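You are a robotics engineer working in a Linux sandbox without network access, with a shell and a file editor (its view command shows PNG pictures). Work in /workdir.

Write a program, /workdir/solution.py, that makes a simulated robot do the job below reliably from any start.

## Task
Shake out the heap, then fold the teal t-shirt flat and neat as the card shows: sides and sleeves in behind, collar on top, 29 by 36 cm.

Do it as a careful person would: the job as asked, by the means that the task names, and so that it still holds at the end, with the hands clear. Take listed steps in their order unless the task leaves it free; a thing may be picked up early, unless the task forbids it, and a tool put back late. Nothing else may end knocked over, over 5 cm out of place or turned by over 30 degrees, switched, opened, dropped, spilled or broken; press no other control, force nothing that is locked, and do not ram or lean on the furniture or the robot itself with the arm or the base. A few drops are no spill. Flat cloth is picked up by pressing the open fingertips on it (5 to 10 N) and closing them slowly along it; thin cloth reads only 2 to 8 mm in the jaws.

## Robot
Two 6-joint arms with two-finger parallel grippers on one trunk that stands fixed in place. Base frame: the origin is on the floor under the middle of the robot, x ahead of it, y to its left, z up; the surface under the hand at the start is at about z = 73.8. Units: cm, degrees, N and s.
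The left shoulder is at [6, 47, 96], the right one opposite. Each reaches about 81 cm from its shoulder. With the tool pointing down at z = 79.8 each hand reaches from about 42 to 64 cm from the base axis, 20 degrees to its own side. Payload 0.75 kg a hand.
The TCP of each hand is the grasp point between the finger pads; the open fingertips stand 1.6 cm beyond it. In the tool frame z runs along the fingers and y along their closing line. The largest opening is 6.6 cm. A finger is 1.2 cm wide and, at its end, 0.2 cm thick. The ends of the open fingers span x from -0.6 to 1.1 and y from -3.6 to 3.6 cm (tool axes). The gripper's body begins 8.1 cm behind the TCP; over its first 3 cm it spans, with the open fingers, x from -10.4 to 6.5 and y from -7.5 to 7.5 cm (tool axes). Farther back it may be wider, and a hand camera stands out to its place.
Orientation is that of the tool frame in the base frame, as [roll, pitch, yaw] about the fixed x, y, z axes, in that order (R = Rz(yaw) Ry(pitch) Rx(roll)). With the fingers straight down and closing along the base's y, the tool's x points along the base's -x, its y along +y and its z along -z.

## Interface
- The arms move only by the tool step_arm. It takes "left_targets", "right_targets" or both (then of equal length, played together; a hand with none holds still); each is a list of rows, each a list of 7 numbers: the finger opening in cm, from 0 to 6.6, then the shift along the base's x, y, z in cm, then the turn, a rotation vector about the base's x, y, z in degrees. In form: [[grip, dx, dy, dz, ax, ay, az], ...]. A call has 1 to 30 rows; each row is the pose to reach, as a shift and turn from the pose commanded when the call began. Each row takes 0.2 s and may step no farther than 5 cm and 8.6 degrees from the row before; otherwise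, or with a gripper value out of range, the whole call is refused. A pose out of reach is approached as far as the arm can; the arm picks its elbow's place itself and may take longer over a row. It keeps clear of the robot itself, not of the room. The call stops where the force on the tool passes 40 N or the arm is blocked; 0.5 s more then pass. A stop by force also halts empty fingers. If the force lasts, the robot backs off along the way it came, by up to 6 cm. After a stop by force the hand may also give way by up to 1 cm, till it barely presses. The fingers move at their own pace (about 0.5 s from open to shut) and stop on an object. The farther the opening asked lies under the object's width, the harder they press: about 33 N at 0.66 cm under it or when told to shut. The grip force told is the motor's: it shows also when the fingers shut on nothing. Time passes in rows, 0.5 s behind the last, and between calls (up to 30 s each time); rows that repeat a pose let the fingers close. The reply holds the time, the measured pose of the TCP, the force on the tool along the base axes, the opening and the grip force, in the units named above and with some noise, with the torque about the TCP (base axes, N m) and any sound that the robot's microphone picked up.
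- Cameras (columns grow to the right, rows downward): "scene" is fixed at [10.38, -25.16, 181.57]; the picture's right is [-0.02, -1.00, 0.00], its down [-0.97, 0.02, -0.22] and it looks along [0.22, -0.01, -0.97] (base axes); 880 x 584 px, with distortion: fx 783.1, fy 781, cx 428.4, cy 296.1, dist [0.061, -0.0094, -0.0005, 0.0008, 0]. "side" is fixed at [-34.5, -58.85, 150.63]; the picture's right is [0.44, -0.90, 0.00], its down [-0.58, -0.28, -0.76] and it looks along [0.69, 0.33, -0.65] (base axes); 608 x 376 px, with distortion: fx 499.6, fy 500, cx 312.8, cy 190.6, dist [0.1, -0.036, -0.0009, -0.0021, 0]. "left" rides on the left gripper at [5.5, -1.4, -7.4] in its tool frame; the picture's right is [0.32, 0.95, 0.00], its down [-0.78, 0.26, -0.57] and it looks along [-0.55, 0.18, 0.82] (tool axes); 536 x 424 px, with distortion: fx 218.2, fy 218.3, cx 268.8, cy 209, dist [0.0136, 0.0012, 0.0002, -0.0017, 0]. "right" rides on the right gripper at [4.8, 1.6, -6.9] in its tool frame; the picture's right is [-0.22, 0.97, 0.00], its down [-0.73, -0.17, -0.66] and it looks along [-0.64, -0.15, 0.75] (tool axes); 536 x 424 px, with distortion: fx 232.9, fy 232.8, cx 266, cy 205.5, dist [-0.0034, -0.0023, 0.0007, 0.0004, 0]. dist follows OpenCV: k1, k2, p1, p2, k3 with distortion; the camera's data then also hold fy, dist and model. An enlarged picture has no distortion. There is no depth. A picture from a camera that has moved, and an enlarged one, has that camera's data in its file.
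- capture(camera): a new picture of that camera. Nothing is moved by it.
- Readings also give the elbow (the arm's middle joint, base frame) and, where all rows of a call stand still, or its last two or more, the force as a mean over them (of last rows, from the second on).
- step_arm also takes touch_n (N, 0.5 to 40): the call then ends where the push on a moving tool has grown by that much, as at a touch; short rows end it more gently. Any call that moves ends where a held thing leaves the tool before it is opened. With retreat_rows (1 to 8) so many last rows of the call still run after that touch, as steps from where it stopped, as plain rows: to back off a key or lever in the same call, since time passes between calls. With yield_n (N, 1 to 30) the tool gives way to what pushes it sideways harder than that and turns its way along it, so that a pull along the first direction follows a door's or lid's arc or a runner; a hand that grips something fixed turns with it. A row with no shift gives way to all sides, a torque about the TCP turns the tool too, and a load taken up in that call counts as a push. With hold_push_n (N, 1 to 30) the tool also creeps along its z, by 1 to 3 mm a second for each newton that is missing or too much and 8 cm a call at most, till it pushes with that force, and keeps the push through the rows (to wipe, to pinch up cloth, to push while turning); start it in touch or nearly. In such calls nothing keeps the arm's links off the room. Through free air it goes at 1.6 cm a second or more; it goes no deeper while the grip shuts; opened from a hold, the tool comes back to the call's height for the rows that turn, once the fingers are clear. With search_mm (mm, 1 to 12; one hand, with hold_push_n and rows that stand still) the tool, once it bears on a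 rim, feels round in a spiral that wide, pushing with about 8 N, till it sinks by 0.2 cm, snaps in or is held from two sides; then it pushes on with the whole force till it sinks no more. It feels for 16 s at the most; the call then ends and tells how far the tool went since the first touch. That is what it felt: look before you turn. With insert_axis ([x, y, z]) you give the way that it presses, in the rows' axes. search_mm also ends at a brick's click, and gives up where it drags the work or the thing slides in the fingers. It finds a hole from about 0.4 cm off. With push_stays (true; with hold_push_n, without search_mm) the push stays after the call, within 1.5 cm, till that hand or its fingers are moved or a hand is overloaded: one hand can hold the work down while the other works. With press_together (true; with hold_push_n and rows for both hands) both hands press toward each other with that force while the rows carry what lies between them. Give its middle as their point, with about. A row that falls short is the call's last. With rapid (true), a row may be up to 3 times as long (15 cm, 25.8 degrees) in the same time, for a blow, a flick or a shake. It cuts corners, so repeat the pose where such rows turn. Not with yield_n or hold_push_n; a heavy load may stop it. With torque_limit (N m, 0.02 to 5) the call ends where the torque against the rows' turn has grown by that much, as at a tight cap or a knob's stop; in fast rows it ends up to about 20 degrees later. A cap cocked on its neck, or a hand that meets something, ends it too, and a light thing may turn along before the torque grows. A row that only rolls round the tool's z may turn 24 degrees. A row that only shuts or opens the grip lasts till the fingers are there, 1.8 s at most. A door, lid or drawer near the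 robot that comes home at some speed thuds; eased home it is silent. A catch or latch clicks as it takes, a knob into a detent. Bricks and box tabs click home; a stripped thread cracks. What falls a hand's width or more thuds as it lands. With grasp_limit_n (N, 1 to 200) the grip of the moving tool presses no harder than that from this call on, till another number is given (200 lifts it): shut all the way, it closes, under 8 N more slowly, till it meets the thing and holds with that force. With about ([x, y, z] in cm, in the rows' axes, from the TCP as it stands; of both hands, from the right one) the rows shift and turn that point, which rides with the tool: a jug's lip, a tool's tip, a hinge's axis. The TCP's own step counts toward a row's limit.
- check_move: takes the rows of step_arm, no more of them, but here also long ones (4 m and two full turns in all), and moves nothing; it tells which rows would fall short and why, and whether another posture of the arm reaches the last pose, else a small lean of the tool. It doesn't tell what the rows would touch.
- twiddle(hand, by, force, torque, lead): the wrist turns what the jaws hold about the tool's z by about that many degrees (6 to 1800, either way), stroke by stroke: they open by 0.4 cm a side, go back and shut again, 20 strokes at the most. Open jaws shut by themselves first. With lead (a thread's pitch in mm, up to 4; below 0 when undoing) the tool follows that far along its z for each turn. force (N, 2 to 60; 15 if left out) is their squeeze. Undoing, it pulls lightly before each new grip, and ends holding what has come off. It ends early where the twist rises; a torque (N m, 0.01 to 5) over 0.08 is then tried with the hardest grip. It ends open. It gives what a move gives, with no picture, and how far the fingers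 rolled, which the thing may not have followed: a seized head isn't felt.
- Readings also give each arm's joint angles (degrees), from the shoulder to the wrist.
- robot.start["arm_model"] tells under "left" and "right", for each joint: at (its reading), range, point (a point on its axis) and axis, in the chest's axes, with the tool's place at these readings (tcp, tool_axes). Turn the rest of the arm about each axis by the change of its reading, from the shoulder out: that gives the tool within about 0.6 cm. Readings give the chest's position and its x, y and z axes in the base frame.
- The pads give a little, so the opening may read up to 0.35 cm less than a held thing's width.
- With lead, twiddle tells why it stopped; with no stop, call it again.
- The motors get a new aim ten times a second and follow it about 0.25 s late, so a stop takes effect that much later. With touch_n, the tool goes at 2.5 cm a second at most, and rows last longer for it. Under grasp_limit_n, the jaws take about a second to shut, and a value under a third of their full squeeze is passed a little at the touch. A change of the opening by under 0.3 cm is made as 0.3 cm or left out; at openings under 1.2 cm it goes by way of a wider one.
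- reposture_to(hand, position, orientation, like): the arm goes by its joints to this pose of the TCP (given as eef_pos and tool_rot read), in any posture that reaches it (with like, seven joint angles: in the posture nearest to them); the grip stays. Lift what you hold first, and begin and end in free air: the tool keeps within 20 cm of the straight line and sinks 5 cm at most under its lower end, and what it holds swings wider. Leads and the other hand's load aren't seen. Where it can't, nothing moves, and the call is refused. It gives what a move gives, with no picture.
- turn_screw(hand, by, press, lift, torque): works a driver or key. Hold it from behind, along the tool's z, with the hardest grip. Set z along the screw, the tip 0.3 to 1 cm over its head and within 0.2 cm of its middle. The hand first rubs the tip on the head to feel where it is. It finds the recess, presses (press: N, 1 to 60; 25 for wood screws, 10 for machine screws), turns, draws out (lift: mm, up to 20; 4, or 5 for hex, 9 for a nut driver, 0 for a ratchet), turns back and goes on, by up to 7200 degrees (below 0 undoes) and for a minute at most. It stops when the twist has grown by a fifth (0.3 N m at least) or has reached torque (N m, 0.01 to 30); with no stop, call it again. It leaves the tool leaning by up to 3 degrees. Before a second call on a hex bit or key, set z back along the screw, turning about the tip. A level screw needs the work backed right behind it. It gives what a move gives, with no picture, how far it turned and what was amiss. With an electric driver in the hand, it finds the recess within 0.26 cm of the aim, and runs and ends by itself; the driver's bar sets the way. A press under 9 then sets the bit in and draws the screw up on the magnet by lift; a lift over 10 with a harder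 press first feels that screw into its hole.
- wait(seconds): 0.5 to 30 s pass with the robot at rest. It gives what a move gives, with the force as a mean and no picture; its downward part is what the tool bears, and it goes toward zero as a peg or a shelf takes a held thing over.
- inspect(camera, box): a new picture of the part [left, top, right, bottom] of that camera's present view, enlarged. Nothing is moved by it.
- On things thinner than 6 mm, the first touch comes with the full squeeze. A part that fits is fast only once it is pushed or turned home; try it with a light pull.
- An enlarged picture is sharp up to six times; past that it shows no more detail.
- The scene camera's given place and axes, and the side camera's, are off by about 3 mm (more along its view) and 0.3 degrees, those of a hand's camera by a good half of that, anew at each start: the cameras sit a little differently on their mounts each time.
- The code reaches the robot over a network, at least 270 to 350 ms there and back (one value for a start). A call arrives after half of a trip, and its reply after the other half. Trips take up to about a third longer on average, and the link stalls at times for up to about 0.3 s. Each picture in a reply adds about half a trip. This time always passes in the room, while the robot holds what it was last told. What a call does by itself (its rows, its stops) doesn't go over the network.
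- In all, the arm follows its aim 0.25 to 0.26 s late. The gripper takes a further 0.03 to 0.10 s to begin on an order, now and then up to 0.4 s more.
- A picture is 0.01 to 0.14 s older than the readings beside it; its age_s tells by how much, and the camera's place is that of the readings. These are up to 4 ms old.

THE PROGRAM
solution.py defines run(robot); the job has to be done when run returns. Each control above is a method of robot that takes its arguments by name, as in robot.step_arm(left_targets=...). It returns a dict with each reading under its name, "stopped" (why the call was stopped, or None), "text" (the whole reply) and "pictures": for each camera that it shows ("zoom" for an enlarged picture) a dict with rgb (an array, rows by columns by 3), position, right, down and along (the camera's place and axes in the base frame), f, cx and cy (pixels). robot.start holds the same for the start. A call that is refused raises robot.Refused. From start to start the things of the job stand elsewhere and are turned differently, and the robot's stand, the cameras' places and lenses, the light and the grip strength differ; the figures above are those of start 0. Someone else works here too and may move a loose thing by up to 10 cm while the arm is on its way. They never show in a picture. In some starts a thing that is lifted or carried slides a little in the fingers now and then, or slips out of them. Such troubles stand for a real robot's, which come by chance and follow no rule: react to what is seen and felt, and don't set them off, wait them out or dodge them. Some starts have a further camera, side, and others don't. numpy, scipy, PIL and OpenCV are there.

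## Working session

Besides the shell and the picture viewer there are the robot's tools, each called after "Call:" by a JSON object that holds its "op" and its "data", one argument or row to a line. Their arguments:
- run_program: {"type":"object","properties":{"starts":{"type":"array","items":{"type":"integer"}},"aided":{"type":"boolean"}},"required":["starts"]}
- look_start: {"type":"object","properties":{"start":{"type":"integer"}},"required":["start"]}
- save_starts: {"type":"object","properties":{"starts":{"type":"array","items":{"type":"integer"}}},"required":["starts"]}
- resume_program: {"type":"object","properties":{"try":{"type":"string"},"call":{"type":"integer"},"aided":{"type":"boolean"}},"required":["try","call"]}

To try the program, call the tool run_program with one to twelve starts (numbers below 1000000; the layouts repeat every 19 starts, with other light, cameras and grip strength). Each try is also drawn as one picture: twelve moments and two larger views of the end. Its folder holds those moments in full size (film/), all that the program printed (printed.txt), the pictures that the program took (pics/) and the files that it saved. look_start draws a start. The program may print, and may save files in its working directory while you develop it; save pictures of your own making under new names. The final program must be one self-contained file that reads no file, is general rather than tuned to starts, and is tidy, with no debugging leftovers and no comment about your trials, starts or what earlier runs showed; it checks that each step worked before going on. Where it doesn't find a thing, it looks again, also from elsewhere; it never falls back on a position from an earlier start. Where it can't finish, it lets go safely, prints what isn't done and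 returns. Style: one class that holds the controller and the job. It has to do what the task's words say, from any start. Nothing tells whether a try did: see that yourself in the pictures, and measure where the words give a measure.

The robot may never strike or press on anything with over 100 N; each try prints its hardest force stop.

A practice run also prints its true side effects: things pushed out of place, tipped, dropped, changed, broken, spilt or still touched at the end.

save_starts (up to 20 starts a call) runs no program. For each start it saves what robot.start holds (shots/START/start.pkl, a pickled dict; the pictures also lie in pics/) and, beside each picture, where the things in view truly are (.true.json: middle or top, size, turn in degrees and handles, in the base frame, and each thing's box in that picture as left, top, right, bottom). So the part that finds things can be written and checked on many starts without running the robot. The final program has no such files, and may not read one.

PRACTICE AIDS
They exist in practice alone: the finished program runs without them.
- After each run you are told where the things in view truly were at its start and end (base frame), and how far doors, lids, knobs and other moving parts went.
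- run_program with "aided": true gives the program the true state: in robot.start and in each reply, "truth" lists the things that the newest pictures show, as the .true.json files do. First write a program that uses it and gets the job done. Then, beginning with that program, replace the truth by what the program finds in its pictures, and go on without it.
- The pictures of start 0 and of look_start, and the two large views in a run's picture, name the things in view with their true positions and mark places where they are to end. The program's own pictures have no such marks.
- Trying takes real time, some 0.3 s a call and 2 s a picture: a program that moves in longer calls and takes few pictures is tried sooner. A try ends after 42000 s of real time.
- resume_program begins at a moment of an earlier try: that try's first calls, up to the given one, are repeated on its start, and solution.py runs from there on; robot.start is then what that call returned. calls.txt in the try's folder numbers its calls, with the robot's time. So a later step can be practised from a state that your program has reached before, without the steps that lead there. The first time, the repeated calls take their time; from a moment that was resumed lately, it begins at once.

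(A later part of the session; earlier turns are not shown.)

```bash
cd /workdir/src; cat c_vision.py
```

```text
    # ---------------------------------------------------------------- seeing

    def picture(self, name):
        """A new picture, with how much like the shirt each of its pixels is."""
        camera = dict(self.call("capture", camera=name)["pictures"][name], name=name)
        for key in ("position", "right", "down", "along"):
            camera[key] = np.asarray(camera[key], float)
        red, blue = tints(camera["rgb"])
        if name not in self.grey:
            pixels, inside = project(camera, self.above(GRID[120:320:4, 200:360:4], 0))
            self.grey[name] = [float(np.percentile(sample(tint, pixels[inside]), 60)) for tint in (red, blue)]
        camera["red"], camera["blue"] = red - self.grey[name][0], blue - self.grey[name][1]
        camera["teal"] = np.clip(0.5 - (camera["red"] + 0.24) / 0.1, 0, 1) * (abs(camera["blue"]) < 0.25)
        return camera

    def view(self, camera, points, skew=None):
        """Pixels of points in a picture, and whether it shows them unhidden by the robot."""
        name = camera["name"]
        if name in HANDS:
            tcp, turn = self.measured_pose(name)
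            skew = self.camera_skew[name] if skew is None else skew
            points = tcp + (points - tcp) @ Rotation.from_rotvec(skew, degrees=True).as_matrix()
        pixels, seen = project(camera, points)
        rays = points - camera["position"]
        rays /= norm(rays)[..., None]
        if name in HANDS:
            eye, rays = turn.inv().apply(camera["position"] - tcp), rays @ turn.as_matrix()
            gap = self.reading[name + "_gripper_width"] / 2
            for plane, end in ((2.2, -2.5), (1.2, 2.1), (-0.9, 2.1), (-2.2, -2.5)):
                hit = eye + rays * (plane - eye[0]) / np.minimum(rays[..., :1], -1e-3)
                aside, ahead = abs(hit[..., 1]) - gap, hit[..., 2]
                seen &= ~((ahead < end) & (aside > -0.4) & (aside < 2 - 0.6 * ahead)) & (ahead > -7)
        else:
            for hand in HANDS:
                tcp, turn = self.measured_pose(hand)
                elbow, wrist = np.array(self.reading[hand + "_elbow"]), tcp - HAND_LENGTH * turn.apply(UP)
                links = [(self.shoulder[hand], elbow, 7), (elbow, wrist, 5.5), (wrist, tcp, 5),
                         (tcp + turn.apply([-5, 0, -10]), tcp + turn.apply([1, 0, -10]), 8.5)]
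                for start, end, radius in links:
                    for ball in np.linspace(start, end, 2 + int(norm(end - start) / 6)) - camera["position"]:
                        seen &= ball @ ball - (rays @ ball) ** 2 > radius ** 2
        return pixels, seen

    def align(self, camera, shirt, known):
        """Finds by how much a hand's camera is turned, from the outline that the scene camera knows."""
        near = known & (cv2.dilate(shirt.astype(np.uint8), disc(10)) > 0) & (self.on_table > 1)
        points, wanted = self.above(GRID[::4, ::4][near[::4, ::4]], 0.8), shirt[::4, ::4][near[::4, ::4]]
        skew = self.camera_skew[camera["name"]]
        for blur in (12, 4, 1.5):
            teal = cv2.GaussianBlur(camera["teal"], (0, 0), blur)
            seen = self.view(camera, points, skew)[1]

            def misfit(trial):
                return np.append(sample(teal, self.view(camera, points[seen], trial)[0]) - wanted[seen], 0.3 * trial)

            skew = optimize.least_squares(lambda trial: misfit(trial - 100), skew + 100, diff_step=1e-3, max_nfev=12).x - 100
        self.camera_skew[camera["name"]] = skew

    def survey(self, hands=HANDS, height=0.6):
        """Maps the shirt with the scene camera, and with the hands' cameras where that one sees nothing."""
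        points = self.above(GRID, height)
        shirt, known = np.zeros(MAP_SHAPE, bool), np.zeros(MAP_SHAPE, bool)
        self.colours, steepest = np.zeros((*MAP_SHAPE, 3), np.uint8), np.zeros(MAP_SHAPE)
        for name in ("scene", *hands):
            camera = self.picture(name)
            if name in HANDS and shirt.sum() > 600 * MAP_SCALE ** 2:
                self.align(camera, shirt, steepest > 1)
            pixels, seen = self.view(camera, points)
            rays = camera["position"] - points
            steep = seen * (rays[..., 2] / norm(rays) + (name == "scene")) * (GRID[..., 0] > PLATE_FRONT + 3)
            better = steep > np.maximum(steepest, 0.45)
            shirt[better] = sample(camera["teal"], pixels[better]) > 0.5
            self.colours[better] = cv2.remap(camera["rgb"], pixels.astype(np.float32), None, cv2.INTER_LINEAR)[better]
            steepest[better], known = steep[better], known | better
        whole = cv2.morphologyEx((shirt & (self.off_card > -1)).astype(np.uint8), cv2.MORPH_CLOSE, disc(1.0))
        self.shirt, self.known = ndimage.binary_fill_holes(largest(whole)), known
        self.bare = self.shirt & known & ~shirt

    def recognise(self, held):
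        """Matches the lying shirt with its pattern, folded along the line that the hands held.
        Tells how well they agree, and gives a function for where a pattern point lies and how far clear of the other half."""
        middle, axes, span = held.mean(0), frame(heading(held[0] - held[1])), norm(held[0] - held[1])
        local = np.mgrid[-50:51:2, 1:64:2].reshape(2, -1).T
        local = local[lookup(self.known & (self.on_table > 0), middle + local @ axes) > 0.5]
        shirt = lookup(self.shirt, middle + local @ axes)
        chart = np.moveaxis(np.mgrid[-45:46, -10:81], 0, -1).astype(float)
        depths = pattern_depth(chart)

        def misfit(ends):
            left, right = ends.reshape(2, 2)
            stretch = span / norm(left - right)
            halves = local * [[[1 / stretch, 1]], [[1 / stretch, -1]]] @ frame(heading(left - right)) + (left + right) / 2
            cover = np.clip(0.5 + sample(depths.T, halves - chart[0, 0]).max(0) / 2, 0, 1)
            odd = shortfall(sample(depths.T, [left, right] - chart[0, 0]), 1, 0.003).sum() + 3 * (stretch - 1.02) ** 2
            return 1 - np.minimum(cover, shirt).sum() / max(np.maximum(cover, shirt).sum(), 1) + odd

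        rim = chart[::2, ::2][abs(depths[::2, ::2] - 1.9) < 0.9]
        trials = [np.append(left, right) for left in rim[rim[:, 0] > 0] for right in rim if abs(norm(left - right) / span - 0.98) < 0.08]
        trials = sorted(trials, key=misfit)[:3] or [np.append(HEM_CORNER, np.multiply(SLEEVE_TIP, [-1, 1]))]
        best = min((optimize.minimize(misfit, trial, method="Nelder-Mead", options={"maxfev": 120}) for trial in trials),
                   key=lambda result: result.fun)
        left, right = best.x.reshape(2, 2)

        def locate(point):
            fold = frame(heading(left - right))
            on, off = fold @ (point - (left + right) / 2)
            clear = 5.0 if abs(off) < 4 else -pattern_depth(point - 2 * off * fold[1])
            return middle + [on * span / norm(left - right), abs(off)] @ axes, float(clear)

        return 1 - best.fun, locate

    def rim_spot(self, xy, roam):
        """A place just inside the outline near xy, at a corner if there is one within about roam."""
        filled = cv2.filter2D(self.shirt.astype(np.float32), -1, disc(5) / disc(5).sum())
        rim = self.shirt & ndimage.binary_dilation(self.known & ~self.shirt)
        tip = GRID[rim][np.argmin(filled[rim] + 0.25 * norm(GRID[rim] - xy) / roam)]
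        inward = GRID[self.shirt & (norm(GRID - tip) < 5)].mean(0) - tip
        return tip + 0.9 * inward

    def find_print(self, way):
        """The middle of the print's top edge and the direction from collar to hem, which is roughly way."""
        ink = self.bare & largest(cv2.dilate(self.bare.astype(np.uint8), disc(1.0)))
        if ink.sum() < 20 * MAP_SCALE ** 2:
            return None
        points = GRID[ink]
        ways = way + np.arange(-25, 25, 0.5)
        way = ways[np.argmin([np.std(points @ along(trial)) for trial in ways])]
        down, across = frame(way) @ points.T
        top = np.percentile(down, 3)
        return [top, np.percentile(across[down < top + 4], [2, 98]).mean()] @ frame(way), way

    def reach_of_cloth(self, start, way):
        """How far the shirt goes on from start in the direction way."""
        steps = np.arange(0, 60, 0.1)
        return float(steps[np.argmax(lookup(self.shirt, start + steps[:, None] * along(way)) < 0.5)])

    def find_edge(self, cameras, start, ways):
        """Finds an edge that passes near start, as (x, y, way), with the bluish table top to its right."""
        offsets, lengths = np.arange(-18, 18, 0.5), np.arange(3, 60, 1.0)
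        right = along(ways - 90)[:, None, None]
        line = start + offsets[:, None, None] * right + lengths[:, None] * along(ways)[:, None, None]
        for camera in cameras:
            cool = cv2.GaussianBlur(camera["blue"] - camera["red"] / 2, (0, 0), 1)
            cloth = cv2.dilate(camera["teal"], np.ones((7, 7)))
            (inner, seen), (outer, also) = (self.view(camera, self.above(line + aside * right, 0)) for aside in (1, -1))
            seen &= also & (sample(cloth, inner) + sample(cloth, outer) < 0.2) & (sample(cool, inner) > -0.06)
            score = (np.clip(sample(cool, inner) - sample(cool, outer), -0.05, 0.05) * seen).sum(2) / 0.05
            score = ndimage.uniform_filter1d(score, 3, axis=1)
            if score.max() > 8:
                turn, shift = np.unravel_index(score.argmax(), score.shape)
                return np.append(start + offsets[shift] * along(ways[turn] - 90), ways[turn])
        raise Setback("an edge of the table was not found")

    def find_card(self, cameras):
        """Finds the card as (far end of its foot, heading of its foot), in scene pictures with the arm in several places."""
        cream = np.max([card_likeness(camera) for camera in cameras], 0)
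        back, rise = (a.ravel() for a in np.meshgrid(np.arange(-3.5, CARD_WIDTH, 2.0), np.arange(-0.17, 1, 0.08)))
        sign = np.where((back > 0) & (rise > 0), 1, -1)

        def score(trials):
            foot, way = trials[:, None, :2], trials[:, None, 2]
            xy = foot - back[:, None] * along(way) + (rise * CARD_DEPTH)[:, None] * along(way - 90)
            pixels, seen = project(cameras[0], self.above(xy, rise * CARD_HEIGHT))
            return (sample(cream, pixels) * sign * seen).sum(1)

        best = np.array([48.0, -40.0, 45.0])
        for steps, reach in (((2.5, 2.5, 5), 9), ((0.6, 0.6, 1.2), 5)):
            trials = best + (np.indices([2 * reach + 1] * 3).reshape(3, -1).T - reach) * steps
            scores = score(trials)
            best = trials[scores.argmax()]
        if scores.max() < 15:
            raise Setback("the card was not found")
        return best

    def map_table(self):
        """Maps how far each place is inside the table's edge, off the card, and within each hand's access."""
        self.on_table = np.min([(GRID - edge[:2]) @ along(edge[2] - 90) for edge in self.edges], 0)
        foot, axes = self.card[:2], np.array([-along(self.card[2]), along(self.card[2] - 90)])
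        outside = abs((GRID - foot) @ axes.T - [CARD_WIDTH / 2, 7]) - [CARD_WIDTH / 2, 7]
        self.off_card = norm(np.maximum(outside, 0)) + np.minimum(outside.max(-1), 0)

        def off_board(xy, height):
            local, slope = at_height((xy - foot) @ axes.T, height), np.array([0, CARD_DEPTH, CARD_HEIGHT])
            nearest = np.clip(local @ slope / (slope @ slope), 0, 1)[..., None] * slope
            nearest[..., 0] = np.clip(local[..., 0], 0, CARD_WIDTH)
            return norm(local - nearest)

        self.access = {}
        for hand in HANDS:
            offset = GRID - self.shoulder[hand][:2]
            out = np.maximum(norm(offset), 1)
            tilt = np.radians(np.clip((out - 52) * 2.1, 0, 42))
            margins = [TABLE_REACH - out, out - 28, self.on_table - 2, GRID[..., 0] - PLATE_FRONT - 5]
            for up_hand, up_arm, radius in ((0, 0, 4), (12, 0, 9), (21, 0, 5), (21, 7, 3)):
                xy = GRID - offset * ((up_hand * np.sin(tilt) + up_arm) / out)[..., None]
                margins.append(off_board(xy, up_hand * np.cos(tilt) + 0.45 * up_arm) - radius)
            self.access[hand] = np.min(margins, 0)

    def find_room(self):
        """Finds the table's edges and the card. Each time it is called, the hands look from another place."""
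        shift = next(self.viewpoints)
        place, turn, grip = self.lookout("left")
        self.move(self.withdraw()[0], {"left": (place - [abs(shift), shift, 0], turn, grip),
                                       "right": (self.above([12 + shift, -18], 40), 80.0), "step": 10})
        cameras = [self.picture("scene"), self.picture("left")]
        left = self.find_edge(cameras, np.array([PLATE_FRONT, 0]), np.arange(25, 66, 1.0))
        far = self.find_edge(cameras, left[:2] + TABLE_WIDTH * along(left[2]), left[2:] - 90)
        self.edges = left, far, left + [*TABLE_WIDTH * along(left[2] - 90), 180]
        self.move(self.withdraw()[1])
        self.card = self.find_card([cameras[0], self.picture("scene")])
        self.map_table()

    def best_place(self, usual, cost):
        """The place and direction near the usual (x, y, way) that suit a lay best. The cost is given a
        function that turns (ahead, left) offsets into places, for all candidates at once."""
        changes = np.mgrid[-12:13, -14:15, -20:21:2].reshape(3, -1).T
        centre, way = usual[:2] + changes[:, :2] * 1.0, usual[2] + changes[:, 2] * 1.0
        costs = cost(lambda ahead, left: centre + ahead * along(way) + left * along(way + 90))
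        best = np.argmin(costs + changes ** 2 @ [0.03, 0.03, 0.01])
        return centre[best], way[best]
```

```bash
cd /workdir/src; cat d_unfold.py e_fold.py z_tail.py
```

```text
    # ---------------------------------------------------------------- shaking out

    def find_shirt(self):
        for _ in range(3):
            self.survey()
            if self.shirt.sum() > 100 * MAP_SCALE ** 2:
                return
        raise Setback("the shirt was not found")

    def take_heap(self):
        """Takes the shirt by its thickest part, and tells with which hand."""
        if any(norm(self.aim[hand] - self.lookout(hand)[0]) > 3 for hand in HANDS):
            self.let_go(0)
        self.find_shirt()
        depth = ndimage.distance_transform_edt(self.shirt) / MAP_SCALE
        worth = {hand: np.minimum(depth, 2 * self.access[hand]) for hand in HANDS}
        hand = max(HANDS, key=lambda hand: worth[hand].max() - SIDE[hand])
        xy = GRID[np.unravel_index(worth[hand].argmax(), MAP_SHAPE)]
        self.pinch({hand: (xy, self.azimuth(hand, xy))}, 5.0, thick=True)
        return hand

    def dangle(self, hand):
        """Shakes the shirt from one hand, high up, and tells how far down it hangs."""
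        other = OTHER[hand]
        free = GRID[(self.on_table > 8) & (GRID[..., 0] > 31) & (self.access[other] > 5)]
        xy = free[norm(free - self.shoulder[hand][:2]).argmin()]
        top = self.above(xy, 86)
        while not len(self.tilts(hand, top)):
            top = top - UP
        facing, toward = self.azimuth(hand, xy), self.azimuth(other, xy)
        watch = self.above(self.shoulder[other][:2] + 27 * along(toward), 38), attitude(toward, 55), OPEN
        self.move({hand: (at_height(self.aim[hand], max(self.aim[hand][2], self.table + 14)),), "step": 5})
        self.check_hold([hand])
        self.move({other: (self.aim[other] + UP, None, OPEN), "rows": 2},
                  {hand: (self.above(xy, 45), facing), other: (at_height(self.aim[other], self.table + 50),)},
                  {hand: (top,), other: watch, "step": 10},
                  *[{hand: (top - dip * UP,), "step": 13} for dip in (12, 0, 12, 0)], {"rows": 3})
        self.check_hold([hand])
        camera = self.picture(other)
        aside, drop = np.meshgrid(np.arange(-20, 20, 0.5), np.arange(20, 100, 0.5))
        pixels, seen = project(camera, at_height(xy + aside[..., None] * along(toward + 90), top[2] - drop))
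        cloth = largest(seen & (sample(camera["teal"], pixels) > 0.5))
        if not cloth.any():
            raise Setback("no shirt hangs from the hand")
        return float(drop[cloth].max())

    def take_lowest(self, hand, length):
        """Trails the dangling shirt's lowest tip onto the table and pinches it with the other hand."""
        other, start = OTHER[hand], self.aim[hand][:2]
        end = start + 32 * along(12 + 18 * SIDE[hand])
        height = min(length + 3, self.aim[hand][2] - self.table)
        self.move({hand: (self.above(start, height),)},
                  {hand: (self.above(end, max(min(length, height) - 30, 10)),), other: self.lookout(other), "step": 6})
        self.survey(hands=())
        points = GRID[self.shirt & (self.access[other] > -2)]
        if not len(points):
            raise Setback("the shirt's tip was not found")
        tip = points[np.argmax(points @ (start - end))]
        xy = tip + 2.0 * unit(points[norm(points - tip) < 5].mean(0) - tip)
        self.pinch({other: (xy, self.azimuth(other, xy))})

    def hold_far_ends(self):
        """Passes the shirt from hand to hand by its lowest tip, till the hands hold two far ends of it."""
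        holding = [hand for hand in HANDS if self.holds(hand)]
        hand = holding[0] if holding else self.take_heap()
        for turn in range(4):
            length = self.dangle(hand)
            self.take_lowest(hand, length)
            hand = OTHER[hand]
            if length > 68 and (turn or holding):
                break
        return length

    def hang_out(self, rest, height):
        """Lifts the shirt between both hands, draws it taut and shakes it. Tells the hands' span."""
        self.note_hold()
        self.move({hand: (at_height(self.aim[hand], max(self.aim[hand][2], self.table + 18)),) for hand in HANDS} | {"step": 4.5})
        self.check_hold()
        centre = np.array([54.0, -4.0])
        legs = [self.pair(centre, 0, 0.85 * rest, height - 8)]
        for span in rest * np.array([0.92, 1.0, 1.08]):
            self.move(*legs, self.pair(centre, 0, span, height, step=4))
            legs = []
            if self.tension() > 3.5:
                break
        self.move(*[self.pair(centre, 0, span, height + rise, step=11) for rise in (4, -6, 4, -6, 2)])
        self.check_hold()
        return span

    def spread(self, rest, hem_side=0):
        """Lays the shirt flat from any two held points, and tells where these end.
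        Where one is a hem corner, hem_side is its side, and the other corner is laid within reach."""
        span = self.hang_out(rest, 54)
        half = span / 2.16

        def cost(place):
            costs = (sum(shortfall(lookup(self.access[hand], place(0, SIDE[hand] * half)), 2.5, 4) for hand in HANDS)
                     + sum(shortfall(lookup(self.on_table, place(*spot)), 3, 0.3) for spot in ((-38, 14), (-20, half - 8)))
                     + sum(shortfall(lookup(self.off_card, place(*spot)), 5, 0.6) for spot in ((-38, -16), (-20, 5 - half)))
                     + shortfall(place(-40, 0)[..., 0], 28, 0.5))
            if hem_side:
                hand = "right" if hem_side > 0 else "left"
                costs += shortfall(lookup(self.access[hand], place(-37, hem_side * (half - 22))), 7, 0.6)
            return costs

        centre, way = self.best_place((71, -3, 0), cost)
        self.move(self.pair(centre - 47 * along(way), way, span, 48), {"rows": 2},
                  *self.sweep(centre, way, (-41, 43, span, 3), (-6, 9, span, 4.5), (-1, 4, span - 3, 3), (0, 2.8, 2 * half, 1.5)))
        self.check_hold()
        held = np.array([self.measured_pose(hand)[0][:2] for hand in HANDS])
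        self.let_go()
        self.find_shirt()
        return held

    def can_pinch(self, spots):
        arms = [np.linspace(self.shoulder[hand][:2], spots[hand], 30) for hand in HANDS]
        return norm(arms[0][:, None] - arms[1]).min() > 14 and all(lookup(self.access[hand], spots[hand]) > 0 for hand in HANDS)

    def next_hold(self, held):
        """Chooses two free points of the spread shirt: the hem's corners, or else one of them and a point
        that will lay the other one free. Tells the hand for that corner, both places and the other point."""
        agreement, locate = self.recognise(held)
        if agreement < 0.72:
            raise Setback("the spread shirt was not recognised")
        for partner in HEM_CORNER, SHOULDER, COLLAR, SLEEVE_TIP:
            for hand, side in itertools.product(HANDS, (1, -1)):
                points = {hand: np.multiply(HEM_CORNER, [side, 1]), OTHER[hand]: np.multiply(partner, [-side, 1])}
                found = {holder: locate(point) for holder, point in points.items()}
                if min(clear for _, clear in found.values()) > 1:
                    spots = {holder: self.rim_spot(found[holder][0], 6 if points[holder][1] > 55 else 16) for holder in HANDS}
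                    if self.can_pinch(spots):
                        return hand, spots, partner
        raise Setback("no hem corner lies free")

    def hold_hem(self):
        """Shakes the shirt out, till each hand holds a corner of its hem."""
        held = self.spread(min(self.hold_far_ends(), 78) - 2)
        for _ in range(3):
            hand, spots, partner = self.next_hold(held)
            self.pinch({holder: (xy, self.azimuth(holder, xy)) for holder, xy in spots.items()})
            if partner == HEM_CORNER:
                return
            held = self.spread(norm(np.multiply(partner, [-1, 1]) - HEM_CORNER) - 5, SIDE[hand])
        raise Setback("the hem's corners did not come free")

    def change_hands(self, span):
        """Puts the hem's corners down where both hands reach them, and takes each with the other hand."""
        self.move(self.pair(np.array([44.0, -18.0]), 65, span - 4, 62), self.pair(np.array([45.0, -21.0]), 75, span - 6, 45),
                  self.pair(np.array([44.0, -21.0]), 80, span - 8, 20, step=6), self.pair(np.array([42.0, -6.0]), 88, 32, 7, step=4),
                  self.pair(np.array([41.5, -1.5]), 90, 29, 2.8, step=2))
        self.check_hold()
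        spots = {OTHER[hand]: self.aim[hand][:2] for hand in HANDS}
        self.let_go(0.5)
        self.find_shirt()
        spots = {hand: self.rim_spot(xy + [0, 2], 6) for hand, xy in spots.items()}
        self.pinch({hand: (xy, self.azimuth(hand, xy)) for hand, xy in spots.items()})

    def lay_open(self):
        """Lays the shirt down from its hem, front up and collar near. Tells the direction from collar to hem."""
        def cost(place):
            return (sum(shortfall(lookup(self.access[hand], place(33, SIDE[hand] * 22)), 4, 2)
                        + shortfall(lookup(self.access[hand], place(47, SIDE[hand] * 23)), -3, 0.5) for hand in HANDS)
                    + shortfall(lookup(self.on_table, place(26, 24)), 3) + shortfall(lookup(self.on_table, place(4, 16)), 0, 0.3)
                    + sum(shortfall(lookup(self.off_card, place(*spot)), 3) for spot in ((8, -23), (16, -30), (24, -30)))
                    + sum(shortfall(place(-2, aside)[..., 0], 23, 3) for aside in (-10, 10)))

        collar, way = self.best_place((26, -10, 8), cost)
        for _ in range(3):
            span = self.hang_out(2 * HEM_CORNER[0] - 4, 70)
            self.move(self.pair(collar - 4 * along(way), way, span, 69), {"rows": 3},
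                      *self.sweep(collar, way, (1, 63, span, 3), (44, 21, span, 4.5)))
            self.check_hold()
            self.survey(hands=())
            body = collar + np.mgrid[10:34, -16:17].reshape(2, -1).T @ frame(way)
            if lookup(self.known & ~self.shirt, body).mean() > 0.1:
                raise Setback("the shirt did not hang open from its hem")
            if self.find_print(way):
                self.move(*self.sweep(collar, way, (48, 13, span - 2, 4)))
                self.let_go()
                return way
            self.move(self.pair(collar + 22 * along(way), way, span, 58))
            self.change_hands(span)
        raise Setback("the shirt's front did not come up")

    # ---------------------------------------------------------------- folding

    def look_at_front(self, way):
        self.find_shirt()
        found = self.find_print(way)
        if not found:
            raise Setback("the print is not on top")
        return found

    def fold_across(self, way):
        """Takes the open shirt by its sides and lays it down with the hem's half behind."""
        origin, way = self.look_at_front(way)
        middle = origin + PRINT_TO_CREASE * along(way)
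        sides = {hand: self.reach_of_cloth(middle, way + 90 * SIDE[hand]) for hand in HANDS}
        if not all(19 < side < 30 for side in sides.values()):
            raise Setback("the shirt's sides do not lie open")
        self.pinch({hand: (middle + (min(sides[hand], 25) - 2.2) * along(way + 90 * SIDE[hand]), way - 90 * SIDE[hand])
                    for hand in HANDS}, 3.5)
        centre, way, rest = self.note_hold()
        self.move(*self.sweep(centre, way, (-2, 10, rest + 1, 4), (-8, 42, rest + 4, 6), (-8, 36, rest + 4, 8), (-8, 43, rest + 4, 8)))
        self.check_hold()

        def cost(place):
            shoulder = place(1.5, WIDTH / 2)
            return (sum(shortfall(lookup(self.access[hand], place(34, SIDE[hand] * 22)), 1, 2) for hand in HANDS)
                    + shortfall(lookup(self.on_table, shoulder), 5, 2) + shortfall(shoulder[..., 0], 28, 2)
                    + shortfall(-norm(shoulder - self.shoulder["right"][:2]), -52)
                    + sum(shortfall(lookup(self.off_card, place(*spot)), 4, 0.6) for spot in ((1, -24), (10, -30), (18, -30))))

        collar, way = self.best_place((31, -14, 24), cost)
        self.move(self.pair(collar - 3 * along(way), way, rest + 4, 38, step=6), {"rows": 2},
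                  *self.sweep(collar, way, (4, 32, rest + 4, 3), (28, 9, rest + 3, 4), (33, 3.5, rest + 1, 3), (34, 2.4, rest, 1)))
        self.check_hold()
        self.let_go()
        return way

    def scoop(self, way):
        """Takes all layers along the line of the left fold: at the shoulder, where they lie open, and at the crease."""
        origin, way = self.look_at_front(way)
        middle, ahead = origin + HELD_LINE * along(way + 90), along(way)
        to_shoulder, to_crease = (self.reach_of_cloth(middle, way + turn) for turn in (180, 0))
        if not 29 < to_shoulder + to_crease < 38:
            raise Setback("the fold across is not where it should be")
        turn = attitude(way, 10, 90)
        outer_tip = self.above(middle - (to_shoulder + 1.2) * ahead, 0)
        self.seat({"left": self.fingertips_at("left", middle + (to_crease - 1.8) * ahead, way - 90),
                   "right": (outer_tip - turn.apply([0, OPEN / 2 + 0.2, FINGERTIP]), turn)}, {"left": 4.5, "right": OPEN})
        self.shut({"left": -0.3 * UP, "right": at_height(1.8 * ahead, -0.4)}, 8)

    def fold_sides(self):
        """Lays the far side down, the front back over it, and the held side in under it."""
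        centre, way, rest = self.note_hold()
        span = rest + 2.5
        self.move(*self.sweep(centre, way, (0, 12, rest + 1, 3), (5, 35, span, 6)))
        self.check_hold()

        def cost(place):
            return (sum(shortfall(lookup(self.access[hand], place(ahead, SIDE[hand] * 14)), margin)
                        for hand in HANDS for ahead, margin in ((0, 7), (30, 0)))
                    + shortfall(lookup(self.off_card, place(10, -22)), 6))

        edge, way = self.best_place((36, -7, 0), cost)
        self.move(*self.sweep(edge, way, (0, 56, span, 6), (0, 52, span, 8), (0, 58, span, 8)), {"rows": 2},
                  *self.sweep(edge, way, (1, 53, span, 6), (5, 49, span, 3), (11, 46, span, 3), (30, 29.5, span, 4), (29.5, 26.5, span, 3),
                              (22, 24, span, 4), (9, 11.5, span, 4), (2, 5, span - 1, 3), (0, 3, rest, 1.5)))
        self.check_hold()
        self.let_go()
        return way + 90

    def work(self):
        for _ in range(2):
            try:
                if self.access is None:
                    self.find_room()
                self.hold_hem()
                self.scoop(self.fold_across(self.lay_open()))
                self.look_at_front(self.fold_sides())
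                return
            except Setback as setback:
                print(f"Starting over: {setback}")


def run(robot):
    ShirtFolder(robot).work()
```

```bash
cd /workdir; cat src/devwrap.py build.py dev/s_full.py dev/ed.py dev/pinches.py dev/mock2.py; cat sheet.py
```

```text
import time as _time, pickle as _pickle


_LOG = open("log.txt", "w", buffering=1)
_print = print


def print(*a):
    _print(*a, file=_LOG)
    if not str(a[0]).startswith(("#", ">", "<", "STATE", "  ")):
        _print(*a)


def to_px(xy):
    return tuple(int(round(v)) for v in ((MAP_CORNER - np.asarray(xy)[:2]) * MAP_SCALE)[::-1])


class Dev(ShirtFolder):
    KEEP = ("table", "touches", "grey", "camera_skew", "edges", "card", "twist")

    def __init__(s, robot):
        s.n, s.t0, s.truth, s.robot, s.im = 0, _time.time(), None, robot, None
        s.note(robot.start)
        if "left_eef_pos" not in robot.start:
            robot.start.update(robot.wait(seconds=0.5)); s.n += 1
        super().__init__(robot)

    def restore(s, st):
        s.n += st.pop("n")
        s.__dict__.update(st); s.card = np.array(s.card); s.edges = np.array(s.edges); s.camera_skew = {h: np.array(v) for h, v in s.camera_skew.items()}
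        s.map_table()
        for h in HANDS:
            w = s.reading[h + "_gripper_width"]; s.grip[h] = 0 if w < 1.3 else min(OPEN, w)

    def state(s):
        plain = lambda v: {k: plain(x) for k, x in v.items()} if isinstance(v, dict) else None if v is None else np.round(v, 3).tolist()
        print("STATE", {"n": s.n, **{k: plain(getattr(s, k)) for k in s.KEEP}})

    def note(s, r):
        for t in r.get("truth") or []:
            if "shirt" in t["name"]:
                s.truth = t

    def call(s, name, **k):
        t = _time.time()
        r = super().call(name, **k)
        s.n += 1
        s.note(r)
        msg = "#%d %s %.0f/%.0f" % (s.n, k.get("camera", name), _time.time() - t, _time.time() - s.t0)
        if "left_eef_pos" in r:
            msg += " t=%.1f" % r["clock"]
            for h in HANDS:
                if h + "_targets" in k:
                    f = lambda v: " ".join("%.1f" % x for x in v)
                    msg += " | %s [%s] e[%s] F[%s] w%.2f g%.0f" % (h[0], f(r[h + "_eef_pos"]), f(r[h + "_eef_pos"] - s.aim[h] - k[h + "_targets"][-1][1:4]), f(r[h + "_force"]), r[h + "_gripper_width"], r[h + "_grip_force"])
        if name == "capture":
            _pickle.dump(({k: v for k, v in s.reading.items() if k not in ("pictures", "text")}, s.truth, {k: getattr(s, k) for k in s.KEEP},
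                          {**r["pictures"][k["camera"]], "rgb": cv2.imencode(".jpg", r["pictures"][k["camera"]]["rgb"][..., ::-1], [1, 96, cv2.IMWRITE_JPEG_SAMPLING_FACTOR, cv2.IMWRITE_JPEG_SAMPLING_FACTOR_444])[1]}),
                         open("cap_%03d_%s.pkl" % (s.n, k["camera"]), "wb"))
        extra = [l for l in r["text"].split("\n") if not l.startswith(("left_", "right_", "chest", "clock", "taken", "stops so far", "left joints", "right joints"))]
        print(msg, *(["!!"] + extra if any(extra) else []))
        return r

    def survey(s, *a, **k):
        super().survey(*a, **k)
        s.im = s.colours[..., ::-1].copy(); s.imname = "dbg_%03d.jpg" % s.n
        for m, c in ((s.shirt, (0, 255, 255)), (s.on_table > 0, (0, 0, 255)), (s.off_card < 0, (0, 0, 255))):
            cv2.drawContours(s.im, cv2.findContours(m.astype(np.uint8), cv2.RETR_LIST, cv2.CHAIN_APPROX_NONE)[0], -1, c, 1)
        if s.truth:
            print("   TRUTH", s.truth["own_corners"], "neck", s.truth["neck"], "open", s.truth["lies_open"], "top", s.truth["top_z"])
            for name, p in zip("HhSsN", s.truth["own_corners"] + [s.truth["neck"]]):
                cv2.circle(s.im, to_px(p), 2, (255, 0, 255), -1); cv2.putText(s.im, name, to_px(p), 0, 0.5, (255, 0, 255), 1)
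        cv2.imwrite(s.imname, s.im)
        s.state()

    def mark(s, pts, colour=(0, 0, 255), closed=None):
        if s.im is None:
            return
        if closed is None:
            for p in pts:
                cv2.circle(s.im, to_px(p), 5, colour, 1)
        else:
            cv2.polylines(s.im, [np.array([to_px(p) for p in pts])], closed, colour, 1)
        cv2.imwrite(s.imname, s.im)

    def recognise(s, held):
        ag, locate = super().recognise(held)
        print("< recognise", held.round(1).tolist(), round(ag, 3), [np.round(np.append(*locate(np.array(p))), 1).tolist() for p in (HEM_CORNER, (-23.75, 0))])
        s.mark([locate(p)[0] for a, b in zip(PATTERN, np.roll(PATTERN, -1, 0)) for p in np.linspace(a, b, 12)], (255, 255, 255), True)
        return ag, locate

    def seat(s, poses, *a, **k):
        s.mark([p + FINGERTIP * R.apply(UP) for p, R in poses.values()])
        return super().seat(poses, *a, **k)

    def shut(s, shifts, rows):
        if rows == 8:
            s.picture("right")
        return super().shut(shifts, rows)


def _trace(name):
    def f(s, *a, **k):
        short = lambda v: np.round(v, 2).tolist() if isinstance(v, (np.ndarray, float)) and np.size(v) < 9 else [short(x) for x in v] if isinstance(v, (tuple, list)) else {k: short(x) for k, x in v.items()} if isinstance(v, dict) and len(v) < 9 else v if isinstance(v, (str, int, bool, np.bool_, type(None))) else "."
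        if name not in QUIET:
            print(">", name, *short(a))
        out = getattr(ShirtFolder, name)(s, *a, **k)
        if out is not None:
            print("<", name, short(out))
        return out
    setattr(Dev, name, f)


QUIET = ("tension", "best_place")
for _n in [n for n in vars(ShirtFolder) if n not in vars(Dev) and not n.startswith("_") and n not in "measured_pose adopt_pose azimuth facing reaches tilts track move play above lookout withdraw pair fingertips_at shut holds check_hold span picture view align find_edge find_card map_table find_shirt let_go sweep rim_spot can_pinch".split()]:
    _trace(_n)


def run(robot):
    s = Dev(robot)
    if RESUME:
        s.restore(RESUME)
    try:
        exec(SCRIPT, {**globals(), "s": s})
    except Exception as e:
        import traceback
        print("  ", traceback.format_exc())
        print("EXC", repr(e)[:200], [f.name for f in traceback.extract_tb(e.__traceback__) if f.name != "f"][2:])
"""build.py final | build.py dev [SCRIPT [RUN CALL]]"""
import sys, glob, re, os
core=''.join(open(f).read() for f in sorted(glob.glob('/workdir/src/?_*.py')))
open('/workdir/dev/core.py','w').write(core)
if sys.argv[1]=='dev':
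    script=sys.argv[2] if len(sys.argv)>2 else 's.work()'
    if os.path.exists(script): script=open(script).read()
    st=None
    if len(sys.argv)>3:
        L=[eval(l[6:]) for l in open('/workdir/runs/%s/log.txt'%sys.argv[3]) if l.startswith('STATE')]
        n=int(sys.argv[4]); st=([l for l in L if l['n']<=n] or L[:1])[-1]; st['n']=n
    core+=open('/workdir/src/devwrap.py').read()+'\n\nRESUME = %r\nSCRIPT = %r\n'%(st,script)
if sys.argv[1]!='core': open('/workdir/solution.py','w').write(core)
try:
    s.find_room(); s.hold_hem(); s.scoop(s.fold_across(s.lay_open())); s.look_at_front(s.fold_sides()); print("END", s.truth["top_z"] - s.table)
finally:
    s.survey(())
A,B,C,D,F,Z,W=('/workdir/src/'+n for n in ('a_head.py','b_motion.py','c_vision.py','d_unfold.py','e_fold.py','z_tail.py','devwrap.py'))
def sub(p,a,b,n=1):
    s=open(p).read(); assert a in s,(p,a); open(p,'w').write(s.replace(a,b) if n==0 else s.replace(a,b,n))
def cut(p,start,end,new):
    s=open(p).read(); a=s.index(start); b=s.index(end,a+1) if end else len(s); open(p,'w').write(s[:a]+new+s[b:])
import sys,glob,re
for d in sorted(glob.glob('/workdir/runs/%s_start*'%sys.argv[1]),key=lambda d:int(d.split('start')[-1])):
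    L=open(d+'/log.txt').read().split('\n'); out=[]
    for i,l in enumerate(L):
        if l.startswith(('> pinch','> scoop')):
            C=[x for x in L[i+1:] if 'step_arm' in x]
            hands=[h[0] for h in ('left','right') if h in l or 'scoop' in l]
            g=lambda c,h: re.search(r'\| %s \[\S+ \S+ (\S+)\].*?F\[\S+ \S+ (\S+)\] w(\S+) g(\d+)'%h,c)
            k=next((j for j,c in enumerate(C) if g(c,hands[0]) and float(g(c,hands[0])[3])<1.4),None)
            if k is None or k+1>=len(C): continue
            t=lambda c: float(re.search(r't=(\S+)',c)[1])
            out.append(' '.join('%s[F%.0f %s>%s g%s]'%(h,float(g(C[k-1],h)[2]),g(C[k],h)[3][1:],g(C[k+1],h)[3][1:],g(C[k+1],h)[4]) for h in hands if g(C[k+1],h))+' %.0fs'%(t(C[k])-t(C[k-1])))
    print(d.split('start')[-1],' | '.join(out))
"""kinematic dry run: mock2.py START | mock2.py RUN CALL (pictures replayed from that run, from that call on)"""
import sys, json, glob, re, pickle, os, runpy, numpy as np, cv2
sys.path.insert(0,'/workdir/dev')
import lib
from scipy.spatial.transform import Rotation as Rot
def cap(f):
    rd,truth,st,cam=pickle.load(open(f,'rb')); cam['rgb']=cv2.imdecode(cam['rgb'],1)[...,::-1].copy(); return rd,truth,st,cam
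class Mock:
    class Refused(Exception): pass
    def __init__(s,run,call=0):
        s.st=pickle.load(open('/workdir/shots/%d/start.pkl'%(int(run.split('start')[-1])%38),'rb')); s.pics=s.st['pictures']
        s.caps=[f for f in sorted(glob.glob('/workdir/runs/%s/cap_*.pkl'%run)) if int(f.split('cap_')[1][:3])>int(call)]
        if s.caps and int(call): s.st.update(cap(s.caps[0])[0])
        s.start=s.st; s.b=lib.Base(s)
    def step_arm(s,rapid=False,**k):
        s.st=dict(s.st,text=''); f=3 if rapid else 1
        for h in('left','right'):
            rows=k.get(h+'_targets')
            if not rows: continue
            assert len(rows)<=30
            p0=np.array(s.st[h+'_eef_pos']); R0=Rot.from_euler('xyz',s.st[h+'_tool_rot'],degrees=True); pp,Rp=p0,R0
            for i,r in enumerate(rows):
                assert 0<=r[0]<=6.6
                p=p0+r[1:4]; R=Rot.from_rotvec(r[4:],degrees=True)*R0
                assert np.linalg.norm(p-pp)<=5*f and np.degrees((R*Rp.inv()).magnitude())<=8.6*f,(h,i,r)
                q=s.b.joints(h,p,R)
                if q is None or q[1]>70 or q[1]<-104 or not 8<q[4]<126 or abs(q[5])>175 or abs(q[3])>120: print('   MOCK short',h,i,p.round(1),None if q is None else q.round())
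                pp,Rp=p,R
            if 'hold_push_n' in k: p[2]=75.65
            s.st[h+'_eef_pos']=[round(float(v),2) for v in p]; s.st[h+'_tool_rot']=list(R.as_euler('xyz',degrees=True)); s.st[h+'_gripper_width']=max(r[0],.3); n=len(rows)
            q=s.b.joints(h,p,R)
            if q is not None: u=np.radians(q[1]+11.3); s.st[h+'_elbow']=list(s.b.shoulder[h]+30.6*np.array([*(np.sin(u)*lib.along(q[0])),np.cos(u)]))
        sp=np.linalg.norm(np.array(s.st['left_eef_pos'])-s.st['right_eef_pos']); s.st['right_force']=[0,10*(sp>80),0]
        s.st['clock']+=.2*n+.85
        return s.st
    def wait(s,seconds): return s.st
    def capture(s,camera):
        truth=None
        for i,f in enumerate(s.caps):
            if f.endswith(camera+'.pkl'): _,truth,_,s.pics[camera]=cap(f); s.caps=s.caps[i+1:]; break
        return dict(text='',stopped=None,pictures={camera:s.pics[camera]},truth=[truth] if truth else None)
if __name__=='__main__':
    os.system('rm -rf /tmp/mock'); os.makedirs('/tmp/mock',exist_ok=True); os.chdir('/tmp/mock')
    runpy.run_path('/workdir/solution.py')['run'](Mock(*sys.argv[1:]))
import sys, glob, cv2, numpy as np, os
# usage: sheet.py out cols width files...
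out, cols, w = sys.argv[1], int(sys.argv[2]), int(sys.argv[3])
ims=[]
h=int(w*0.72)
for f in sys.argv[4:]:
    im=cv2.imread(f); k=min(w/im.shape[1],h/im.shape[0])
    im=cv2.resize(im,None,fx=k,fy=k,interpolation=cv2.INTER_AREA if k<1 else cv2.INTER_CUBIC)
    c=np.zeros((h,w,3),np.uint8); c[:im.shape[0],:im.shape[1]]=im[:h,:w]
    parts=f.split('/'); name=(parts[1].split('start')[-1]+' ' if len(parts)>2 else '')+os.path.basename(f)[:-4].replace('dbg_','')
    cv2.putText(c,name,(3,14),0,0.5,(0,0,0),3);cv2.putText(c,name,(3,14),0,0.5,(0,255,255),1); ims.append(c)
while len(ims)%cols: ims.append(ims[0]*0)
cv2.imwrite(out,np.vstack([np.hstack(ims[i:i+cols]) for i in range(0,len(ims),cols)]))
```

View /workdir/start0/pics/000_scene.png

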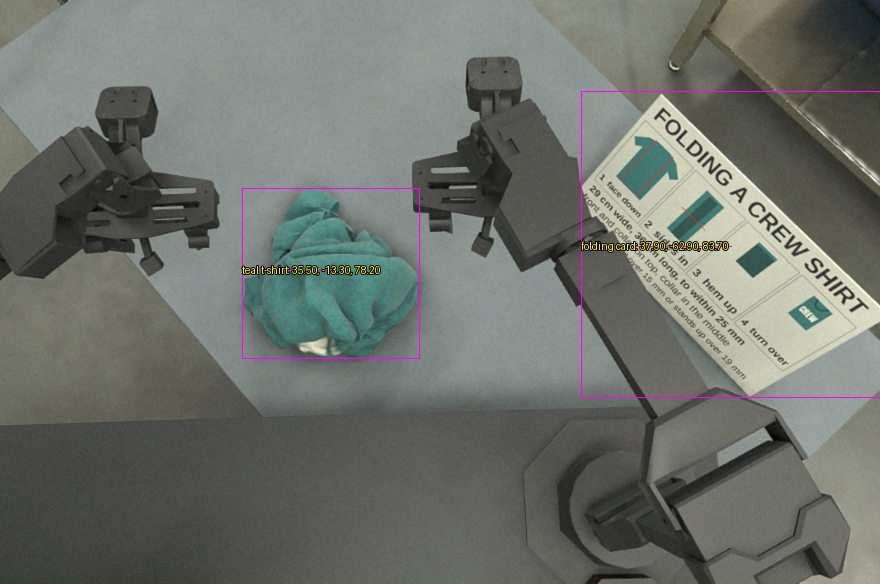

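View /workdir/start0/pics/000_side.png

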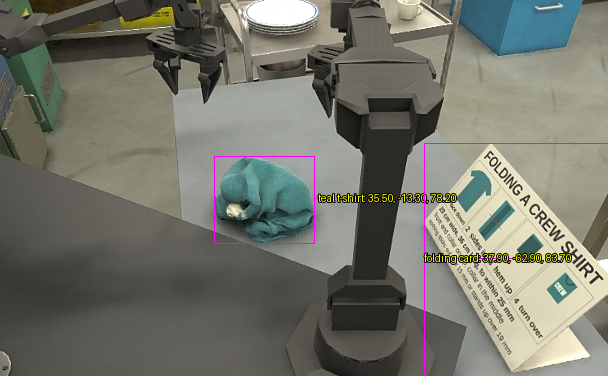

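```bash
cd /workdir; for s in 5 7; do echo == $s; grep -v STATE runs/028_start$s/log.txt | cut -c1-220 | tail -32; ls runs/028_start$s runs/028_start$s/film; done
```

```text
== 5
#27 step_arm 59/1591 t=64.1 | r [41.0 15.2 76.0] e[-1.4 0.6 -0.1] F[-4.7 -7.2 6.0] w0.00 g6
< hold_far_ends 80.0
> spread 76
> hang_out 76 54
> note_hold
< note_hold [[54.22, 20.39], -63.49, 26.25]
#28 step_arm 28/1618 t=65.8 | l [66.1 25.5 123.2] e[0.2 -0.7 -1.0] F[-4.3 2.1 -3.6] w0.38 g22 | r [42.3 14.4 89.3] e[-0.1 -0.1 -3.1] F[0.0 0.6 -1.4] w0.00 g5
#29 scene 8/1626
   TRUTH [[61.1, 28.6, 81.4], [66.4, 26.2, 121.6], [58.3, 16.2, 77.7], [51.3, 0.2, 74.1]] neck [46.0, 13.9, 75.2] open 0.2 top 124.0
   Traceback (most recent call last):
  File "solution.py", line 1020, in run
    exec(SCRIPT, {**globals(), "s": s})
    ~~~~^^^^^^^^^^^^^^^^^^^^^^^^^^^^^^^
  File "<string>", line 2, in <module>
  File "solution.py", line 1003, in f
    out = getattr(ShirtFolder, name)(s, *a, **k)
  File "solution.py", line 763, in hold_hem
    held = self.spread(min(self.hold_far_ends(), 78) - 2)
  File "solution.py", line 1003, in f
    out = getattr(ShirtFolder, name)(s, *a, **k)
  File "solution.py", line 719, in spread
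    span = self.hang_out(rest, 54)
  File "solution.py", line 1003, in f
    out = getattr(ShirtFolder, name)(s, *a, **k)
  File "solution.py", line 704, in hang_out
    self.check_hold()
    ~~~~~~~~~~~~~~~^^
  File "solution.py", line 385, in check_hold
    raise Setback(f"the {hand} hand has no cloth in it")
<run_path>.Setback: the right hand has no cloth in it

EXC Setback('the right hand has no cloth in it') ['hold_hem', 'spread', 'hang_out', 'check_hold']
runs/028_start5:
calls.txt
cap_002_scene.pkl
cap_003_left.pkl
cap_005_scene.pkl
cap_006_scene.pkl
cap_007_left.pkl
cap_008_right.pkl
cap_014_left.pkl
cap_016_scene.pkl
cap_022_right.pkl
cap_024_scene.pkl
cap_029_scene.pkl
dbg_008.jpg
dbg_016.jpg
dbg_024.jpg
dbg_029.jpg
film
film.png
log.txt
pics
printed.txt
solution.py

runs/028_start5/film:
00_0s.png
01_3s.png
02_7s.png
03_14s.png
04_20s.png
05_31s.png
06_38s.png
07_50s.png
08_54s.png
09_61s.png
10_66s.png
11_67s.png
== 7
#29 step_arm 245/2001 t=80.3 | r [38.6 -1.0 76.0] e[0.6 -0.1 -0.0] F[4.5 3.4 7.3] w0.00 g10
< hold_far_ends 82.0
> spread 76
> hang_out 76 54
> note_hold
< note_hold [[51.96, 12.83], -45.7, 39.14]
#30 step_arm 27/2028 t=82.0 | l [65.9 27.1 124.4] e[-0.1 0.6 -0.9] F[-4.7 1.1 -4.2] w0.18 g10 | r [37.9 -1.1 89.7] e[-0.0 -0.3 -2.5] F[-0.2 0.2 -1.7] w0.00 g10
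#31 scene 5/2033
   TRUTH [[59.9, 29.4, 77.9], [66.0, 26.4, 122.9], [50.7, 16.7, 75.8], [47.5, 4.2, 74.2]] neck [40.8, 17.5, 74.5] open 0.22 top 124.6
   Traceback (most recent call last):
  File "solution.py", line 1020, in run
    exec(SCRIPT, {**globals(), "s": s})
    ~~~~^^^^^^^^^^^^^^^^^^^^^^^^^^^^^^^
  File "<string>", line 2, in <module>
  File "solution.py", line 1003, in f
    out = getattr(ShirtFolder, name)(s, *a, **k)
  File "solution.py", line 763, in hold_hem
    held = self.spread(min(self.hold_far_ends(), 78) - 2)
  File "solution.py", line 1003, in f
    out = getattr(ShirtFolder, name)(s, *a, **k)
  File "solution.py", line 719, in spread
    span = self.hang_out(rest, 54)
  File "solution.py", line 1003, in f
    out = getattr(ShirtFolder, name)(s, *a, **k)
  File "solution.py", line 704, in hang_out
    self.check_hold()
    ~~~~~~~~~~~~~~~^^
  File "solution.py", line 385, in check_hold
    raise Setback(f"the {hand} hand has no cloth in it")
<run_path>.Setback: the right hand has no cloth in it

EXC Setback('the right hand has no cloth in it') ['hold_hem', 'spread', 'hang_out', 'check_hold']
runs/028_start7:
calls.txt
cap_002_scene.pkl
cap_003_left.pkl
cap_005_scene.pkl
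cap_006_scene.pkl
cap_007_left.pkl
cap_008_right.pkl
cap_014_left.pkl
cap_016_scene.pkl
cap_024_right.pkl
cap_026_scene.pkl
cap_031_scene.pkl
dbg_008.jpg
dbg_016.jpg
dbg_026.jpg
dbg_031.jpg
film
film.png
log.txt
pics
printed.txt
solution.py

runs/028_start7/film:
00_0s.png
01_3s.png
02_7s.png
03_14s.png
04_24s.png
05_36s.png
06_43s.png
07_55s.png
08_61s.png
09_67s.png
10_82s.png
11_83s.png
```

```bash
cd /workdir; python3 sheet.py view/a.png 3 600 runs/028_start5/dbg_024.jpg runs/028_start5/dbg_029.jpg runs/028_start5/film/09_61s.png runs/028_start7/dbg_026.jpg runs/028_start7/dbg_031.jpg runs/028_start7/film/09_67s.png; for s in 5 7; do grep -v STATE runs/028_start$s/log.txt | cut -c1-200 | grep -B12 'hold_far_ends 8'; done
```

```text
#20 step_arm 42/1172 t=43.9 | l [36.3 -8.0 85.3] e[-0.3 0.3 -2.9] F[0.4 -1.4 -1.6] w0.39 g21
#21 step_arm 152/1324 t=49.9 | l [38.8 9.2 154.5] e[0.5 -1.1 -0.7] F[-2.9 2.2 -5.3] w0.39 g21 | r [19.0 -23.5 111.6] e[-0.2 -0.1 -0.6] F[0.2 0.3 1.5] w6.58 g0
#22 right 10/1334
< dangle 80.0
> take_lowest left 80.0
#23 step_arm 62/1396 t=53.2 | l [66.2 25.6 123.0] e[0.2 -0.7 -1.2] F[-3.0 0.6 -4.4] w0.38 g21 | r [48.0 -52.0 117.6] e[-0.0 -0.0 -0.6] F[-2.9 1.3 -2.0] w6.58 g0
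#24 scene 9/1405
   TRUTH [[60.2, 27.8, 81.7], [66.6, 26.2, 121.6], [58.3, 16.2, 77.7], [51.3, 0.2, 74.1]] neck [45.9, 13.8, 75.2] open 0.19 top 124.2
> pinch {'right': [[42.88, 15.32], 59.38]}
#25 step_arm 85/1490 t=58.3 | r [42.5 14.1 76.1] e[0.1 -0.3 -0.5] F[-5.0 -8.1 8.2] w3.98 g0
#26 step_arm 42/1532 t=60.8 | r [42.5 14.5 76.1] e[0.1 0.1 -0.0] F[-1.2 -2.3 7.1] w3.98 g0
#27 step_arm 59/1591 t=64.1 | r [41.0 15.2 76.0] e[-1.4 0.6 -0.1] F[-4.7 -7.2 6.0] w0.00 g6
< hold_far_ends 80.0
#22 step_arm 131/1552 t=55.3 | l [38.3 9.1 156.4] e[0.0 -1.4 1.1] F[-1.7 1.7 -2.2] w0.18 g10 | r [19.9 -23.5 112.2] e[0.6 -0.0 -0.1] F[0.3 1.5 1.3] w6.59 g0 !! left hand out of reach, approached as fa
#23 step_arm 25/1576 t=56.9 | l [39.1 9.5 154.2] e[0.9 -1.0 -1.1] F[3.3 -2.1 3.7] w0.18 g10 | r [19.9 -23.5 112.2] e[0.6 -0.0 -0.1] F[0.0 1.6 0.3] w6.59 g0
#24 right 6/1582
< dangle 82.0
> take_lowest left 82.0
#25 step_arm 45/1627 t=60.2 | l [66.0 27.1 124.1] e[0.0 0.6 -1.2] F[-4.0 2.2 -3.7] w0.18 g10 | r [48.2 -51.4 118.3] e[0.2 0.6 -0.0] F[-2.6 0.1 -2.7] w6.59 g0
#26 scene 7/1634
   TRUTH [[60.7, 31.3, 77.9], [66.2, 26.3, 122.8], [50.7, 16.7, 75.8], [47.7, 4.0, 74.2]] neck [40.8, 17.1, 74.5] open 0.22 top 124.5
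> pinch {'right': [[38.05, -0.88], 55.2]}
#27 step_arm 70/1705 t=64.3 | r [38.1 -0.6 77.0] e[0.1 0.3 -0.1] F[0.3 0.4 1.3] w4.00 g0
#28 step_arm 51/1756 t=66.8 | r [38.0 -0.8 76.0] e[-0.1 0.0 -1.0] F[-2.3 -5.1 8.1] w4.00 g0
#29 step_arm 245/2001 t=80.3 | r [38.6 -1.0 76.0] e[0.6 -0.1 -0.0] F[4.5 3.4 7.3] w0.00 g10
< hold_far_ends 82.0
```

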